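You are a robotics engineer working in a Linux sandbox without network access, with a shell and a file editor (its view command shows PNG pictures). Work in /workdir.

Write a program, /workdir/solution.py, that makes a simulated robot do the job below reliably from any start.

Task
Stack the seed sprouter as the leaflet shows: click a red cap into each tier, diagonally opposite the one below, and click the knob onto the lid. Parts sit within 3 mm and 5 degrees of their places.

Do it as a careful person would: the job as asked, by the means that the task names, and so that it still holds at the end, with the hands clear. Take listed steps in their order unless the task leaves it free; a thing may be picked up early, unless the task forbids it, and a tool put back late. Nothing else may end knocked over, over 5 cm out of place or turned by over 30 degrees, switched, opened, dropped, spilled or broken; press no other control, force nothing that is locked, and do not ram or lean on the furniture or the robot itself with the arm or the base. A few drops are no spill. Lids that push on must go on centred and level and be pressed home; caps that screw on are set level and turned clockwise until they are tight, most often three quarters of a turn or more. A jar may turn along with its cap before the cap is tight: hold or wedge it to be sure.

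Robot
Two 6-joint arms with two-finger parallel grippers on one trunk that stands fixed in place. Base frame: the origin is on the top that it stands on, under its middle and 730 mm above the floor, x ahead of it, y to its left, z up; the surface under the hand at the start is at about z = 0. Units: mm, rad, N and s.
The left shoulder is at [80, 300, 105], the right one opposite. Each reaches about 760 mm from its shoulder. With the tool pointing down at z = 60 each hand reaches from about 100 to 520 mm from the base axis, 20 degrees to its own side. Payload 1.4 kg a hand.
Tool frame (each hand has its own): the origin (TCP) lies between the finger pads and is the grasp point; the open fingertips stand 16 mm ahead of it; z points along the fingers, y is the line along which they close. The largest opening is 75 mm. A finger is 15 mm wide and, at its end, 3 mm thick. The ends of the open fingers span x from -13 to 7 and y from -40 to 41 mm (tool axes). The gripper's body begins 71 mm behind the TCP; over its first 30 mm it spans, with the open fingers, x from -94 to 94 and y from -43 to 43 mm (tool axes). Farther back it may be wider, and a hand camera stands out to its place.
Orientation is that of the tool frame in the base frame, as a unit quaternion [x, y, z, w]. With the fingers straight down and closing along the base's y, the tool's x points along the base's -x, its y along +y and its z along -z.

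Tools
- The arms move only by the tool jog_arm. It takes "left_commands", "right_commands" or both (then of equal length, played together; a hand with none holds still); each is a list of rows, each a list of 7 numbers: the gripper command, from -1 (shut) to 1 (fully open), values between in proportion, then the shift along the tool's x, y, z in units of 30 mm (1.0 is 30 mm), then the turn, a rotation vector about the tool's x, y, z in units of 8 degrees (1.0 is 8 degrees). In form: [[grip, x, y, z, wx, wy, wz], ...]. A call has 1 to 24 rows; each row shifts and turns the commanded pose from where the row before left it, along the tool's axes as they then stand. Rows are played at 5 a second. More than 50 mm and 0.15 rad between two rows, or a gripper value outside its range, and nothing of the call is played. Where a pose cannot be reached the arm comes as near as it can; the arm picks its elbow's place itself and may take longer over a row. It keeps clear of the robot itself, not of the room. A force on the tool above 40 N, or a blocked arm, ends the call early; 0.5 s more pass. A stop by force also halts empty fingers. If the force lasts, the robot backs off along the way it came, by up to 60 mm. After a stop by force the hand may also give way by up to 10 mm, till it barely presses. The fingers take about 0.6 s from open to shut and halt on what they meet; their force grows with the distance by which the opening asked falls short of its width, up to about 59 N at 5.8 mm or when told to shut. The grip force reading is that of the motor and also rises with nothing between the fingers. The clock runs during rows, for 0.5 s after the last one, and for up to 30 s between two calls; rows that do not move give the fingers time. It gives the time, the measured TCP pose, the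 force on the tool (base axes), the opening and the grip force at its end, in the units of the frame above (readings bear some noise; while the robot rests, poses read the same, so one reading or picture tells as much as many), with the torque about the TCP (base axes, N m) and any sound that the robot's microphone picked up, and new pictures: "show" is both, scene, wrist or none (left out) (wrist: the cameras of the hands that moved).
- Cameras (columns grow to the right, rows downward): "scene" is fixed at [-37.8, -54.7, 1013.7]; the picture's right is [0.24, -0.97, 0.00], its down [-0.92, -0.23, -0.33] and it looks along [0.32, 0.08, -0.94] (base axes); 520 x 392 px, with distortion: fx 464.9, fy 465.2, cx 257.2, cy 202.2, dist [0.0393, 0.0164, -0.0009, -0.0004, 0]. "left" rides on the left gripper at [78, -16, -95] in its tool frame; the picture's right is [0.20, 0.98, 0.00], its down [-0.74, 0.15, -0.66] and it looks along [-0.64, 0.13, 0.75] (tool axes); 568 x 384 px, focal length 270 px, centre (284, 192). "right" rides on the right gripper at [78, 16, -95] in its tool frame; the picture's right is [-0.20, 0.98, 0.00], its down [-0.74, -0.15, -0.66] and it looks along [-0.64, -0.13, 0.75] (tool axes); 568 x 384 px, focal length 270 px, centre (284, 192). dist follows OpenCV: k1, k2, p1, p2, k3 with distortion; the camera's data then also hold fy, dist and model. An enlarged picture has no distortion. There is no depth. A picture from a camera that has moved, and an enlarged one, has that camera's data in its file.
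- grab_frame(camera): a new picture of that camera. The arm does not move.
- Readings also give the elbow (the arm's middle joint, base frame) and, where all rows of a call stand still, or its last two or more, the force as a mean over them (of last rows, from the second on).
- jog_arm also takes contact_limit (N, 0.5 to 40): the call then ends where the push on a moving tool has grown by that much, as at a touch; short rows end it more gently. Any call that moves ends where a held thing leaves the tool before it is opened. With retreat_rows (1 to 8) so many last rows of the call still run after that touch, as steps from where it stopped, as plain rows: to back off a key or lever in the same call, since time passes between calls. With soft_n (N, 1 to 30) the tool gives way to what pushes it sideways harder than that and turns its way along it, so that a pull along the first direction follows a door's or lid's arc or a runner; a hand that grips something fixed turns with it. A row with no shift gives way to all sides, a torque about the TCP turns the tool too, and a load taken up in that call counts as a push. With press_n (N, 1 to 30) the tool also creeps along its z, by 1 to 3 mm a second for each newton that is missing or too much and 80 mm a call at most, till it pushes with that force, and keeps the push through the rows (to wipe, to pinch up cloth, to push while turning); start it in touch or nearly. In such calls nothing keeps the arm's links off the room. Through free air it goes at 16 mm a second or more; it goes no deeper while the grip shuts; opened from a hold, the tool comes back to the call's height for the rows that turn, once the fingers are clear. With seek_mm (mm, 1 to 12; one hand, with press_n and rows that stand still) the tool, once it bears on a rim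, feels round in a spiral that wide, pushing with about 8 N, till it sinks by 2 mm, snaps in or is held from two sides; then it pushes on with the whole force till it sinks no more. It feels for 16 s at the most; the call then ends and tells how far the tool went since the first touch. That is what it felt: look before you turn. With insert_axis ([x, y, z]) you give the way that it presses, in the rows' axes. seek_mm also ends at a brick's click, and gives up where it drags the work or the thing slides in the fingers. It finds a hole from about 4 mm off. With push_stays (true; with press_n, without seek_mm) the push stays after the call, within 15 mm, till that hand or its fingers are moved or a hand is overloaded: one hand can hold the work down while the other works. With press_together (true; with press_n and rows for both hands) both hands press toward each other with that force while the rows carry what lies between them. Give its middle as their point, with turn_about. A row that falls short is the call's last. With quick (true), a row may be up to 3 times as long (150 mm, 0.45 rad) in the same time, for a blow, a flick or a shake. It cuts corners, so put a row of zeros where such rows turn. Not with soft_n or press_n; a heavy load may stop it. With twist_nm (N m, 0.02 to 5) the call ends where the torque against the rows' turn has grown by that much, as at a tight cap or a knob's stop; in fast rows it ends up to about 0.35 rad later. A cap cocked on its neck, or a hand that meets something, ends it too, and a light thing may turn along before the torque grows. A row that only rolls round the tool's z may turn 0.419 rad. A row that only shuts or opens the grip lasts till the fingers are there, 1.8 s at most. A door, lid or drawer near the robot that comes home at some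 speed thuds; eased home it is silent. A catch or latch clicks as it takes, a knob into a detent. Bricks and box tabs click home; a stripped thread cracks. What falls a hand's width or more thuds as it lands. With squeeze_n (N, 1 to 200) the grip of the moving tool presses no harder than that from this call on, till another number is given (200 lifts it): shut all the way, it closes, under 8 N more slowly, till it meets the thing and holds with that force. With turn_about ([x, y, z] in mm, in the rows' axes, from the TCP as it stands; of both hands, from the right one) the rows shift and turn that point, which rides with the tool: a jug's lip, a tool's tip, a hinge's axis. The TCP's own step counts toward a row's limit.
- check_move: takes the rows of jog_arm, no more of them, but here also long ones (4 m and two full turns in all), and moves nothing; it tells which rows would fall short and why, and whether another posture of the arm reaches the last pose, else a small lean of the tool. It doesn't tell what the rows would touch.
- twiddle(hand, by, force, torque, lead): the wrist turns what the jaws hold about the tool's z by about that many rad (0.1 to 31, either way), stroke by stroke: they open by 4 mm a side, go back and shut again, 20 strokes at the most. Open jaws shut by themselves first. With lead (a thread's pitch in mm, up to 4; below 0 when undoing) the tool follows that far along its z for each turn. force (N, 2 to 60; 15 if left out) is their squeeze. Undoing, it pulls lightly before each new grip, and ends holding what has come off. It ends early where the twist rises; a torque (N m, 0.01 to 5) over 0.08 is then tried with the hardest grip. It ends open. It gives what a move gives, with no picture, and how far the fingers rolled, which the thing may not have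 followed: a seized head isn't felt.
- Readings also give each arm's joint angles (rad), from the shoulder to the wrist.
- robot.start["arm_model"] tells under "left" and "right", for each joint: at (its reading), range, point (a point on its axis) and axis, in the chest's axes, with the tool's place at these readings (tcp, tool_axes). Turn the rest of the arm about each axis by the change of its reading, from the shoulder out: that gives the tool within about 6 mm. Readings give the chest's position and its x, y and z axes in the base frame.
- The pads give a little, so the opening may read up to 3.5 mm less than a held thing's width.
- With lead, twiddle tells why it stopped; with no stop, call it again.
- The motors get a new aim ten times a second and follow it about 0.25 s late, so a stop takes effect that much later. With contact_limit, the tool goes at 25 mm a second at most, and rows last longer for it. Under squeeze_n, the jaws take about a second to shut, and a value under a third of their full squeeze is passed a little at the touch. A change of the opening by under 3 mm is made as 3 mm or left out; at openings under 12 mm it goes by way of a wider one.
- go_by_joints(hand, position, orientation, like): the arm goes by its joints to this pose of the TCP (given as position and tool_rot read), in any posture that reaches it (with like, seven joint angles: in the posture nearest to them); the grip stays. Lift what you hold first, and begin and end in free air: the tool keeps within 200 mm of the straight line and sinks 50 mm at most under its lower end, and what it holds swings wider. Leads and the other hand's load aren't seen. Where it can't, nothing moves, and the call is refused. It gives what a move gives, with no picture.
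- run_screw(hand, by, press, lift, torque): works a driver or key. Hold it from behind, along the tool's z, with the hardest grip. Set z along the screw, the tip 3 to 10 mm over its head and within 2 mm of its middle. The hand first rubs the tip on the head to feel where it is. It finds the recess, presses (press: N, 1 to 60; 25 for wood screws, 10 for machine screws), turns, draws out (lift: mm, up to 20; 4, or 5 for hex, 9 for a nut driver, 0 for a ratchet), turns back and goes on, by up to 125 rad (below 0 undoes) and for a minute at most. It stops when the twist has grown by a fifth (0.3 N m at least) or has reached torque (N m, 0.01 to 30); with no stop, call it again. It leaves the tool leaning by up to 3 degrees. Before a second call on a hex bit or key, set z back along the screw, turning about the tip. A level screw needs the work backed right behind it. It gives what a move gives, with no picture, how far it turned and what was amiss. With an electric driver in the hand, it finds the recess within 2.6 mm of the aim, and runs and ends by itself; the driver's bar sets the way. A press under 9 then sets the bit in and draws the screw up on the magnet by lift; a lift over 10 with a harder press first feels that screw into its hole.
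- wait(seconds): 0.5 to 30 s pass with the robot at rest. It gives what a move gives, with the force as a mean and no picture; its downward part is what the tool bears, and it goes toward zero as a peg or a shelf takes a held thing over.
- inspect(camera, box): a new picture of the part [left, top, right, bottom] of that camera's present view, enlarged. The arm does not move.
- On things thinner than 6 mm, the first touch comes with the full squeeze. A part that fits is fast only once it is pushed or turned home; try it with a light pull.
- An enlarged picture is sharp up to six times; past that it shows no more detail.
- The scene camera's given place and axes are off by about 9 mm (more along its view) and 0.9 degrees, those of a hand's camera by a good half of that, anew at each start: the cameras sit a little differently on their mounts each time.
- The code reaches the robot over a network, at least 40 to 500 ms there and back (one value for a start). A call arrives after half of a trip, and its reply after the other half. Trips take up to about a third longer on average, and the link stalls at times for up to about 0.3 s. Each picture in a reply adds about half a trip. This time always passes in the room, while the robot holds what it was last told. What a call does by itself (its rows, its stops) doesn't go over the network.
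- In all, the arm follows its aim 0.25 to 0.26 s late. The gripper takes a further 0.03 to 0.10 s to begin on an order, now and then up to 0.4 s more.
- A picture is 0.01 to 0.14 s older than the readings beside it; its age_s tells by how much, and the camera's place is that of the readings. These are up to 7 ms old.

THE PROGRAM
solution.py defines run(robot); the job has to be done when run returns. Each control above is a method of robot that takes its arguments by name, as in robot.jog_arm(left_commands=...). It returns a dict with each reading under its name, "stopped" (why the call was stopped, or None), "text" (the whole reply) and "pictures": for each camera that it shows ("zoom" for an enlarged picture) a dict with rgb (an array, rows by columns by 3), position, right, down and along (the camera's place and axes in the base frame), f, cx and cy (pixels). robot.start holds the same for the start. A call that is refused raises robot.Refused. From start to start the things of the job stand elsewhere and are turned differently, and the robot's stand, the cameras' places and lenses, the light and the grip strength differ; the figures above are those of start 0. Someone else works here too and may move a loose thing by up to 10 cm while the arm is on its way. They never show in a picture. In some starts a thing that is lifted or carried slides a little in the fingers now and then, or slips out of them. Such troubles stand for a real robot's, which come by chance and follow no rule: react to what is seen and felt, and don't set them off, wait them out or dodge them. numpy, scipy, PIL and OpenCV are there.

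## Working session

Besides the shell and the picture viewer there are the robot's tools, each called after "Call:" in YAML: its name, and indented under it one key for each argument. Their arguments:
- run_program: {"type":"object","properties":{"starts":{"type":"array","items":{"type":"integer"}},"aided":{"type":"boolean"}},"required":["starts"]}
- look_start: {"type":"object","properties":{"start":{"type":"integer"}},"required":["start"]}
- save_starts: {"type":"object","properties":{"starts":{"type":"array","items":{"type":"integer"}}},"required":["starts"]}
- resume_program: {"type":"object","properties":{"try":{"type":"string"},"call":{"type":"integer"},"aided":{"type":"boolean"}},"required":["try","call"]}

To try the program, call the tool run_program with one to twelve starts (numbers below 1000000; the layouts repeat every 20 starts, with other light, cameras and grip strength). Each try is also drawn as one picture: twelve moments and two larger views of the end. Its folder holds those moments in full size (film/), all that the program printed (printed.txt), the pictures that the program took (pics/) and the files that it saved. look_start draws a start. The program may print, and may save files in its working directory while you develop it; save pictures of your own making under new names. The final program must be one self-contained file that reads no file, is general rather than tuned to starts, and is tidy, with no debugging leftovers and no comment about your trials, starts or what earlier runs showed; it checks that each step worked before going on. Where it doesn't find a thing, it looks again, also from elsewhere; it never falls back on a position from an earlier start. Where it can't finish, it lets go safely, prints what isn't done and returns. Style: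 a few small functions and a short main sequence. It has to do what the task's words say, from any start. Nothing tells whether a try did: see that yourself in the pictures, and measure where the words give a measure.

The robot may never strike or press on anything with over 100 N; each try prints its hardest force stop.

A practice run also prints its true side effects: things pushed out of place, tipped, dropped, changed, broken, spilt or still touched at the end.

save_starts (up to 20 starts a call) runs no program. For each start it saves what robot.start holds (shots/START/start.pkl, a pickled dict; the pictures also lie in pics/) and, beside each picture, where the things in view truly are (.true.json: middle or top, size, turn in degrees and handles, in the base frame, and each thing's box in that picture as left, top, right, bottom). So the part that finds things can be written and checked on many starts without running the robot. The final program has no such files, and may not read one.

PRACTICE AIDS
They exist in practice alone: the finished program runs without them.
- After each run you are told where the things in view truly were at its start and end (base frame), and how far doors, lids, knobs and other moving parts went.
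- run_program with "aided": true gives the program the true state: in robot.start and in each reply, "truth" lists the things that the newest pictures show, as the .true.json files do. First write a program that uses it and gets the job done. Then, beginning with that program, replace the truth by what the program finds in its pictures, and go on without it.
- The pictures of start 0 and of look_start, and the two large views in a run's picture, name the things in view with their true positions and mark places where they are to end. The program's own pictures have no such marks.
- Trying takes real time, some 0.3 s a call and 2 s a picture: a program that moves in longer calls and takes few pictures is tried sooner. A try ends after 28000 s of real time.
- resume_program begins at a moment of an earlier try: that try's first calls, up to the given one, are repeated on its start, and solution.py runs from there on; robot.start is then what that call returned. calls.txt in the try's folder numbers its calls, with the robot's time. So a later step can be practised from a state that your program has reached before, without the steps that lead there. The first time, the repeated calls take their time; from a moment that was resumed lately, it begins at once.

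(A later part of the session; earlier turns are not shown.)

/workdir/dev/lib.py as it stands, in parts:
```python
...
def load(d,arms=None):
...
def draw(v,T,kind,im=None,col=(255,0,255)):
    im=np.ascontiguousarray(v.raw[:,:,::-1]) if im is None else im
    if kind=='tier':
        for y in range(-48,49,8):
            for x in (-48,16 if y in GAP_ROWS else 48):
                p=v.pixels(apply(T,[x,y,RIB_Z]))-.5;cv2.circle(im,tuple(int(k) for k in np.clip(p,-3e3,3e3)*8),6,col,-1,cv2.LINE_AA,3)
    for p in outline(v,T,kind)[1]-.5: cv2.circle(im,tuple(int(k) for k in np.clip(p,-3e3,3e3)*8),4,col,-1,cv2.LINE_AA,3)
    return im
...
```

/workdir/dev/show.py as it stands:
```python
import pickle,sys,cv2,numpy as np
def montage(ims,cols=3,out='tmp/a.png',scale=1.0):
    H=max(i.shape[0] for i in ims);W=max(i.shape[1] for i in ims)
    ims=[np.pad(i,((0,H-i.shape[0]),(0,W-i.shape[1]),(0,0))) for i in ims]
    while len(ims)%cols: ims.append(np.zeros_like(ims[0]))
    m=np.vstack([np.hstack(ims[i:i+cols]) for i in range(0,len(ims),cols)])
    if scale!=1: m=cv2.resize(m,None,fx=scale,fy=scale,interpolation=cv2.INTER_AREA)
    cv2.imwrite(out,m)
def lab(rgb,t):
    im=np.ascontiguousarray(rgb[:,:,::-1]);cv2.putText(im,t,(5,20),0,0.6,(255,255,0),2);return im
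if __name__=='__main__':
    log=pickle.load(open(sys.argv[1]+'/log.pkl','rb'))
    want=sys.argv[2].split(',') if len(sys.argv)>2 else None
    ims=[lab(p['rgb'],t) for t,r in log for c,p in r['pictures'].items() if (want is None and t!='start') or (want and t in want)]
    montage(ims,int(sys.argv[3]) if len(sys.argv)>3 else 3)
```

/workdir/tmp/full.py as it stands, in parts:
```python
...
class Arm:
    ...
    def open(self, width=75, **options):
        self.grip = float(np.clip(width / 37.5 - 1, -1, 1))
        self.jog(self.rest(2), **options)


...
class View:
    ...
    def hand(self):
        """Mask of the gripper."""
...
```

```bash
cd /workdir; cat > dev/ov.py <<'E'
exec(open('/workdir/dev/lib.py').read())
L,arms,V=load(sys.argv[1]);want=sys.argv[2].split(',');ims=[]
for i,v in enumerate(V):
    if str(i) in want or 'all' in want or any(not w.isdigit() and w in v.tag for w in want):
        im=lab(v.raw,f'{i} {v.arm.name[0]} {v.tag}')
        if 'fit' in v.e: draw(v,v.e['fit'][1],v.e['fit'][0],im,(255,255,0))
        if len(sys.argv)>5: im[cv2.morphologyEx(v.hand().astype(np.uint8),cv2.MORPH_GRADIENT,np.ones((2,2)))>0]=(0,255,0)
        ims.append(im)
montage(ims,int(sys.argv[3]) if len(sys.argv)>3 else 3,scale=float(sys.argv[4]) if len(sys.argv)>4 else 0.8)
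E
python3 dev/ov.py runs/019_start42 3,4,7,8,11,12,13,14,15 3 0.85 h
```

```text
(no output)
```

View /workdir/tmp/a.png

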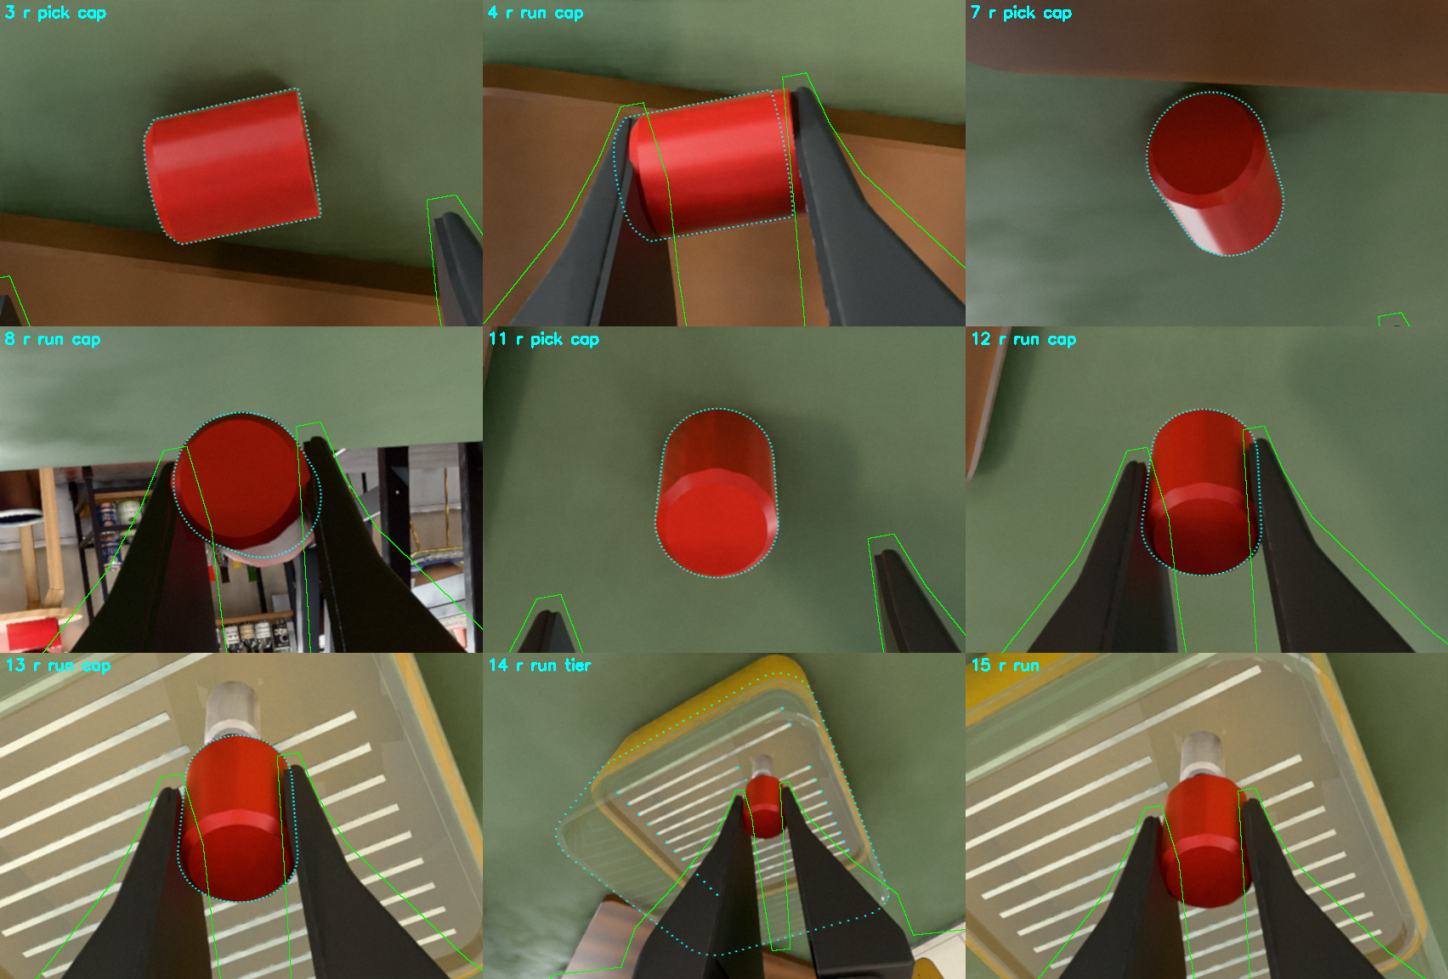

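```bash
cd /workdir && wc -l src/*.py dev/*.py && cat src/a_geom.py src/b_world.py src/c_arm.py
```

```text
   120 src/a_geom.py
    94 src/b_world.py
   175 src/c_arm.py
   306 src/d_vision.py
   230 src/e_survey.py
   104 src/f_look.py
   133 src/g_plan.py
    65 src/h_find.py
    62 src/i_handle.py
    41 dev/calfit.py
    40 dev/calfit2.py
    42 dev/calfit3.py
    62 dev/dbg.py
    39 dev/e1.py
    44 dev/e10.py
    19 dev/e11.py
    38 dev/e2.py
    33 dev/e3.py
    27 dev/e4.py
    18 dev/e5.py
    19 dev/e6.py
    18 dev/e7.py
    28 dev/e8.py
    20 dev/e9.py
    10 dev/h.py
    81 dev/kin.py
    37 dev/lib.py
     9 dev/ov.py
     7 dev/sh.py
    15 dev/show.py
     7 dev/t_k2.py
    33 dev/t_knob.py
    37 dev/t_plan.py
    20 dev/t_round.py
    26 dev/t_survey.py
    68 dev/trk.py
     6 dev/view0.py
    22 dev/vis.py
  2155 total
"""Stacks a seed sprouter: three tiers with a siphon cap each, the lid and its knob.

Poses are 4 x 4 matrices in mm, often in batches. A part's frame has its origin in the
middle of its underside. Everything is found and measured with the two hand cameras.
"""
from collections import namedtuple

import cv2
import numpy as np
from numpy import pi, radians
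from numpy.linalg import inv, norm
from scipy import ndimage
from scipy.sparse.csgraph import dijkstra
from scipy.spatial.transform import Rotation


class Trouble(Exception):
    """A step did not work."""


# ---------------------------------------------------------------- geometry

def move(x=0, y=0, z=0):
    shift = np.stack(np.broadcast_arrays(x, y, z), -1)
    pose = np.tile(np.eye(4), shift.shape[:-1] + (1, 1))
    pose[..., :3, 3] = shift
    return pose


def turn(axis, angle):
    i, j = {'x': (1, 2), 'y': (2, 0), 'z': (0, 1)}[axis]
    pose = np.tile(np.eye(4), np.shape(angle) + (1, 1))
    pose[..., i, i] = pose[..., j, j] = np.cos(angle)
    pose[..., j, i] = np.sin(angle)
    pose[..., i, j] = -np.sin(angle)
    return pose


def twist(step):
    """The pose for a shift and a rotation vector."""
    pose = np.eye(4)
    pose[:3, :3] = cv2.Rodrigues(np.array(step[3:], float))[0]
    pose[:3, 3] = step[:3]
    return pose


def untwist(pose):
    return np.r_[pose[:3, 3], Rotation.from_matrix(pose[:3, :3]).as_rotvec()]


def apply(pose, points):
    return np.asarray(points, float) @ np.swapaxes(pose[..., :3, :3], -1, -2) + (
        pose[..., None, :3, 3] if pose.ndim > 2 else pose[:3, 3])


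def grid(*axes):
    return [a.ravel() for a in np.meshgrid(*axes, indexing='ij')]


def heading(pose):
    return np.arctan2(pose[..., 1, 0], pose[..., 0, 0])


def lean(pose):
    """Angle between a pose's z and the vertical."""
    return np.arccos(np.clip(pose[..., 2, 2], -1, 1))


def levelled(pose):
    return move(*pose[:3, 3]) @ turn('z', heading(pose))


def pointing_down(yaw, tilt):
    """Tool orientation with the camera looking toward yaw; tilt swings the fingers that way."""
    return turn('z', yaw) @ turn('y', pi - np.asarray(tilt))


# ---------------------------------------------------------------- arm kinematics

SIDES = {'left': 1, 'right': -1}
SHOULDER, UPPER, FORE, BEND, NECK, HAND = (20, 0, 104.9), 264, 252.2, 0.2402, 73.9, (44, 0, 166.4)
LOW = np.array([-2.583, -1.535, 0.035, -1.535, 0.035, -2.059])
HIGH = np.array([3.019, 2.059, 3.054, 1.535, 3.106, 2.059])
STICTION = np.array([4, 7, 9, 6, 7, 7]) * 1e-3


def links(side, joints):
    """Frames of the upper arm, forearm, wrist and tool."""
    a, b, c, d, e, f = np.moveaxis(np.asarray(joints), -1, 0)
    upper = move(60, 300 * side) @ turn('z', -side * a) @ move(*SHOULDER) @ turn('y', b)
    fore = upper @ move(z=UPPER) @ turn('y', c - BEND)
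    wrist = fore @ move(z=FORE) @ turn('y', d + BEND)
    tool = wrist @ move(z=NECK) @ turn('x', side * (pi / 2 - e)) @ turn('z', -side * f) @ move(*HAND)
    return upper, fore, wrist, tool


def forward(side, joints):
    return links(side, joints)[-1]


def inverse(side, tool):
    """Joints for a tool pose; NaN where it is out of reach."""
    x, y, z = np.moveaxis(tool[..., :3, 3] - tool[..., :3, :3] @ HAND - [60, 300 * side, SHOULDER[2]], -1, 0)
    swing = np.arctan2(y, x)
    local = turn('z', -swing) @ tool
    pitch = np.arctan2(local[..., 0, 2], local[..., 2, 2]) % (2 * pi)
    sway = -np.arcsin(np.clip(local[..., 1, 2], -1, 1))
    roll = heading(turn('x', -sway) @ turn('y', -pitch) @ local)
    out, up = np.hypot(x, y) - SHOULDER[0] - NECK * np.sin(pitch), z - NECK * np.cos(pitch)
    cos = (out ** 2 + up ** 2 - UPPER ** 2 - FORE ** 2) / (2 * UPPER * FORE)
    elbow = np.arccos(np.where(np.abs(cos) < 1, cos, np.nan))
    lift = np.arctan2(out, up) - np.arctan2(FORE * np.sin(elbow), UPPER + FORE * cos)
    return np.stack([-side * swing, lift, elbow + BEND, pitch - lift - elbow - BEND,
                     pi / 2 - side * sway, -side * roll], -1)


def slack(joints):
    """How far the nearest joint is from its stop."""
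    return np.nan_to_num(np.minimum(joints - LOW, HIGH - joints).min(-1), nan=-1)


# ---------------------------------------------------------------- parts and room

HALF, CORNER, WALL, BOARD, BOARD_HALVES = 62, 18, 3, 10, (150, 120)
HEIGHT = {'base': 50, 'tier': 44, 'lid': 23, 'cap': 22, 'knob': 28}
RADIUS = {'base': 80, 'tier': 80, 'lid': 80, 'cap': 9, 'knob': 15}
NEEDED = {'base': 1, 'tier': 3, 'lid': 1, 'cap': 3, 'knob': 1}
ROUND = ('cap', 'knob')
FOOT, LID_TOP, PEG, NOZZLE, LEAFLET_WIDTH = 7, 12, 6, (28, 28), 420


class Part:
    def __init__(self, kind, pose):
        self.kind, self.pose = kind, pose
        self.fixed = False      # it has its place in the stack

    @property
    def middle(self):
        return apply(self.pose, [0, 0, HEIGHT[self.kind] / 2])

    def distance(self, points):
        """Signed distance of points from the part's surface."""
        x, y, z = np.moveaxis(apply(inv(self.pose), points), -1, 0)
        height = HEIGHT[self.kind]
        if self.kind in ROUND:
            return prism(np.hypot(x, y) - RADIUS[self.kind], z, height)
        side = box(np.abs(x) - HALF + CORNER, np.abs(y) - HALF + CORNER) - CORNER
        if self.kind == 'lid':
            return np.minimum(prism(side, z, LID_TOP), prism(np.hypot(x, y) - PEG, z, height))
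        return np.minimum(prism(np.abs(side + WALL / 2) - WALL / 2, z, height), prism(side, z, 6))

    def balls(self):
        """Spheres (x, y, z, radius) that cover the part."""
        height = HEIGHT[self.kind]
        if self.kind in ROUND:
            return np.array([[0, 0, height / 2, RADIUS[self.kind] + 2]])
        x, y, z = grid(np.linspace(-54, 54, 5), np.linspace(-54, 54, 5), [8] if self.kind == 'lid' else [8, height - 8])
        return np.c_[x, y, z, np.full(len(x), 8)]


def box(a, b):
    return np.hypot(np.maximum(a, 0), np.maximum(b, 0)) + np.minimum(np.maximum(a, b), 0)


def prism(side, z, height):
    return box(side, np.abs(z - height / 2) - height / 2)


def hand_balls(side, width):
    """Spheres that cover the gripper and its camera, in the tool frame."""
    slices = ((14, -3, 5, 2), (5, -12, 4, 3), (-7, -24, 3, 4), (-20, -36, 1, 6), (-33, -52, -1, 9), (-56, -82, -5, 13))
    balls = [(x, y * (width / 2 + r), z, r) for z, far, near, r in slices
             for x in np.linspace(far, near, 3 if z > 0 else 4) for y in (-1, 1)]
    balls += [(x, y, -76, 27) for x in (-70, -44, -18) for y in (-24, 24)]
    balls += [(-44, 0, -120, 33), (-44, 0, -165, 36), (30, -8 * side, -118, 14), (87, -18 * side, -106, 17)]
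    return np.array(balls, float)


class World:
    """What is known of the table: parts, boards and the leaflet."""

    def __init__(self):
        self.parts, self.boards = [], []
        self.table = 65                      # until all is found, nothing goes lower than this
        self.leaflet = (405, -430, 230)      # foot line and both ends; at first, wherever it may stand

    def loose(self, kind):
        return [p for p in self.parts if p.kind == kind and not p.fixed]

    def board_distance(self, points):
        """Signed distance from the boards' outlines, seen from above."""
        sides = [np.abs(apply(inv(board), points)[..., :2]) - BOARD_HALVES for board in self.boards]
        return np.min([box(s[..., 0], s[..., 1]) for s in sides] + [np.full(points.shape[:-1], 999)], axis=0)

    def floor(self, points):
        return BOARD * (self.board_distance(points) < 0)

    def floor_distance(self, points):
        return np.minimum(points[..., 2] - self.table, box(self.board_distance(points), points[..., 2] - BOARD))

    def leaflet_distance(self, points):
        x, y, z = np.moveaxis(points, -1, 0)
        foot, right, left = self.leaflet
        return box(np.maximum(0.94 * (foot - x) + 0.34 * z, z - 270), np.maximum(right - y, y - left))

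    def distance(self, points, ignore=()):
        """Distance from everything that stands on the table."""
        x, y, z = np.moveaxis(points, -1, 0)
        pole, column = np.hypot(x, y), np.hypot(x - 60, np.abs(y) - 300)
        plate = box(np.abs(x - 60) - 36, np.abs(np.abs(y) - 300) - 100)
        found = [self.leaflet_distance(points), pole - 38, box(pole - 55, z - 70), box(column - 42, z - 130),
                 box(plate, z - 20)]
        return np.min(found + [p.distance(points) for p in self.parts if p not in ignore], axis=0)


# ---------------------------------------------------------------- moving an arm

PARKED = np.array([-1.0, -0.3, 1.6, 1.3, 1.57, 0])
MARGIN = 18


class Arm:
    """One arm. Its poses and joints are the true ones, as far as its calibration knows them."""

    def __init__(self, robot, name, world):
        self.robot, self.name, self.side, self.world = robot, name, SIDES[name], world
        self.sag, self.balance, self.tips = np.zeros(6), np.ones(3, np.float32), None
        self.grip, self.held, self.hold = 1., None, None
        self.random = np.random.default_rng(0)
        self.note(robot.start)
        self.aim, self.offset = self.read.copy(), np.zeros(6)
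        picture = robot.start['pictures'][name]
        camera = move(*picture['position'])
        camera[:3, :3] = Rotation.from_matrix(np.c_[picture['right'], picture['down'], picture['along']]).as_matrix()
        self.mount = self.told_mount = inv(self.tool) @ camera

    def note(self, reply):
        pose = move(*reply[self.name + '_position'])
        pose[:3, :3] = Rotation.from_quat(reply[self.name + '_tool_rot']).as_matrix()
        self.reply, self.read = reply, inverse(self.side, pose)
        self.width, self.force = reply[self.name + '_width'], np.array(reply[self.name + '_ft_force'])

    @property
    def joints(self):
        return self.read + self.offset

    @property
    def tool(self):
        return forward(self.side, self.joints)

    def reachable(self, tools, spare=0.05):
        return slack(inverse(self.side, tools) - self.offset) > spare

    def clearance(self, joints, width=None, ignore=(), load=None):
        """Least distance of arm, hand and load from the things, and from the floor."""
        balls = hand_balls(self.side, self.width if width is None else width)
        if load is not None:
            balls = np.r_[balls, load]
        upper, fore, wrist, tool = links(self.side, joints)
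        points = np.concatenate([apply(tool, balls[:, :3]), apply(wrist, [[0, 0, 0], [45, 0, NECK], [-45, 0, NECK]]),
                                 apply(fore, [[0, 0, 130], [0, 0, 190]])], -2)
        radii = np.r_[balls[:, 3], [42] * 5]
        things = self.world.distance(points, (*ignore, self.held)) - radii
        x, y, z = np.moveaxis(apply(inv(upper), points[..., :-5, :]), -1, 0)
        own = box(np.hypot(x, y), np.abs(z - UPPER / 2) - UPPER / 2) - 50 - radii[:-5]
        return np.minimum(things.min(-1), own.min(-1)), (self.world.floor_distance(points) - radii).min(-1)

    def room(self, joints):
        """Clearance of the arm as it is now, with what it carries."""
        load = None
        if self.held:
            load = self.held.balls()
            load[:, :3] = apply(self.hold, load[:, :3])
        return np.minimum(*self.clearance(joints, load=load))

    def route(self, goal):
        """Waypoints to the goal: the shortest free way through a random roadmap."""
        ends = np.array([self.joints, goal])
        end_room, end_places = self.room(ends), forward(self.side, ends)[:, :3, 3]

        def free(a, b):
            path = np.linspace(a, b, int(np.abs(b - a).max() / 0.04) + 2)
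            away = norm(forward(self.side, path)[:, None, :3, 3] - end_places, axis=-1)
            return (self.room(path) > np.minimum(MARGIN, (end_room - 1 + 0.1 * away).min(1))).all()

        if free(*ends):
            return [goal]
        for spread in (0.2, 0.35, 0.55):
            nodes = ends[0] + self.random.uniform(-0.1, 1.1, (400, 1)).clip(0, 1) * (goal - ends[0])
            nodes += self.random.normal(0, spread, nodes.shape) * [0.7, 1, 1, 1, 0.6, 0.6]
            nodes = nodes[slack(nodes - self.offset) > 0.08]
            nodes = np.r_[ends, nodes[self.room(nodes) > MARGIN + 5][:70]]
            places = np.c_[forward(self.side, nodes)[:, :3, 3] * [1, 1, 1.5], nodes * 120]
            cost, checked = norm(places[:, None] - places, axis=-1) + 40, set()
            for _ in range(400):
                before = dijkstra(cost, indices=1, return_predecessors=True)[1]
                path = [0]
                while path[-1] >= 0 and path[-1] != 1:
                    path.append(before[path[-1]])
                if path[-1] < 0:
                    break
                for a, b in zip(path, path[1:]):
                    if (a, b) not in checked and not free(nodes[a], nodes[b]):
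                        cost[a, b] = cost[b, a] = 0
                        break
                    checked.add((a, b))
                else:
                    return nodes[path[1:]]
        raise Trouble('no free way for the %s arm' % self.name)

    def jog(self, rows, **options):
        for i in range(0, len(rows), 24):
            self.note(self.robot.jog_arm(**{self.name + '_commands': rows[i:i + 24]}, **options))
            if self.reply['stopped']:
                return False
        return True

    def rest(self, count):
        return [[self.grip, 0, 0, 0, 0, 0, 0]] * count

    def rows(self, aims, step=26):
        """Rows of jog_arm that lead from the present aim through these ones, straight in the joints."""
        rows = []
        for aim in aims:
            tools = forward(self.side, np.linspace(self.aim, aim, 12))
            length = norm(np.diff(tools[:, :3, 3], axis=0), axis=1).max() * 11
            count = int(max(length / step, np.abs(aim - self.aim).sum() / 0.14)) + 1
            tools = forward(self.side, np.linspace(self.aim, aim, count + 1))
            rows += [[self.grip, *(untwist(d) / np.repeat([30, radians(8)], 3)).tolist()]
                     for d in inv(tools[:-1]) @ tools[1:]]
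            rows += self.rest(1)
            self.aim = aim
        return rows

    def send(self, aim):
        """Give the motors an absolute aim close by."""
        self.aim = np.clip(aim, LOW + 0.004, HIGH - 0.004)
        pose = forward(self.side, self.aim)
        self.note(self.robot.go_by_joints(
            hand=self.name, position=pose[:3, 3].tolist(), like=np.insert(self.aim, 2, 0).tolist(),
            orientation=Rotation.from_matrix(pose[:3, :3]).as_quat().tolist()))

    def regain(self, toward=PARKED):
        """After a stop the robot's aim is not known: set it where the arm is, or a little way back."""
        for share in (0, 0.04, 0.1, 0.2):
            try:
                return self.send(self.read + self.sag + share * (toward - self.read))
            except self.robot.Refused:
                continue
        raise Trouble('the %s arm is stuck' % self.name)

    def travel(self, goal):
        """Go through free air to these joints."""
        start, aims = self.read, [joints - self.offset + self.sag for joints in self.route(goal)]
        if not self.jog(self.rows(aims) + self.rest(2)) or np.abs(goal - self.joints).max() > 0.08:
            why = self.reply['stopped'] or 'it fell short'
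            self.regain(start)
            raise Trouble('the %s arm stopped on its way: %s' % (self.name, why))

    def go(self, tool):
        self.travel(inverse(self.side, tool))

    def step(self, tool, learn=0.4):
        """One step to a near pose, aiming beyond it by as much as the joints stick."""
        goal = inverse(self.side, tool)
        if np.isnan(goal).any():
            raise Trouble('a pose is out of reach')
        self.send(goal - self.offset + self.sag + STICTION * np.tanh((goal - self.joints) / 1.5e-3))
        self.sag = np.clip(self.sag + learn * np.clip(goal - self.joints, -0.01, 0.01), -0.03, 0.03)
        return self.tool[:3, 3] - tool[:3, 3]

    def settle(self, tool, within=0.6, tries=6):
        for _ in range(tries):
            if norm(self.step(tool)) < within:
                break

    def line(self, tool, pitch=14, learn=0.3):
        """Go straight to a pose."""
        start = self.tool
        change = untwist(inv(start) @ tool)
        count = int(max(norm(change[:3]) / pitch, norm(change[3:]) / 0.12)) + 1
        for i in range(1, count + 1):
            error = self.step(start @ twist(change * i / count), learn)
        return error

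    def open(self, width=75, **options):
        self.grip = float(np.clip(width / 37.5 - 1, -1, 1))
        self.jog(self.rest(2), **options)
```

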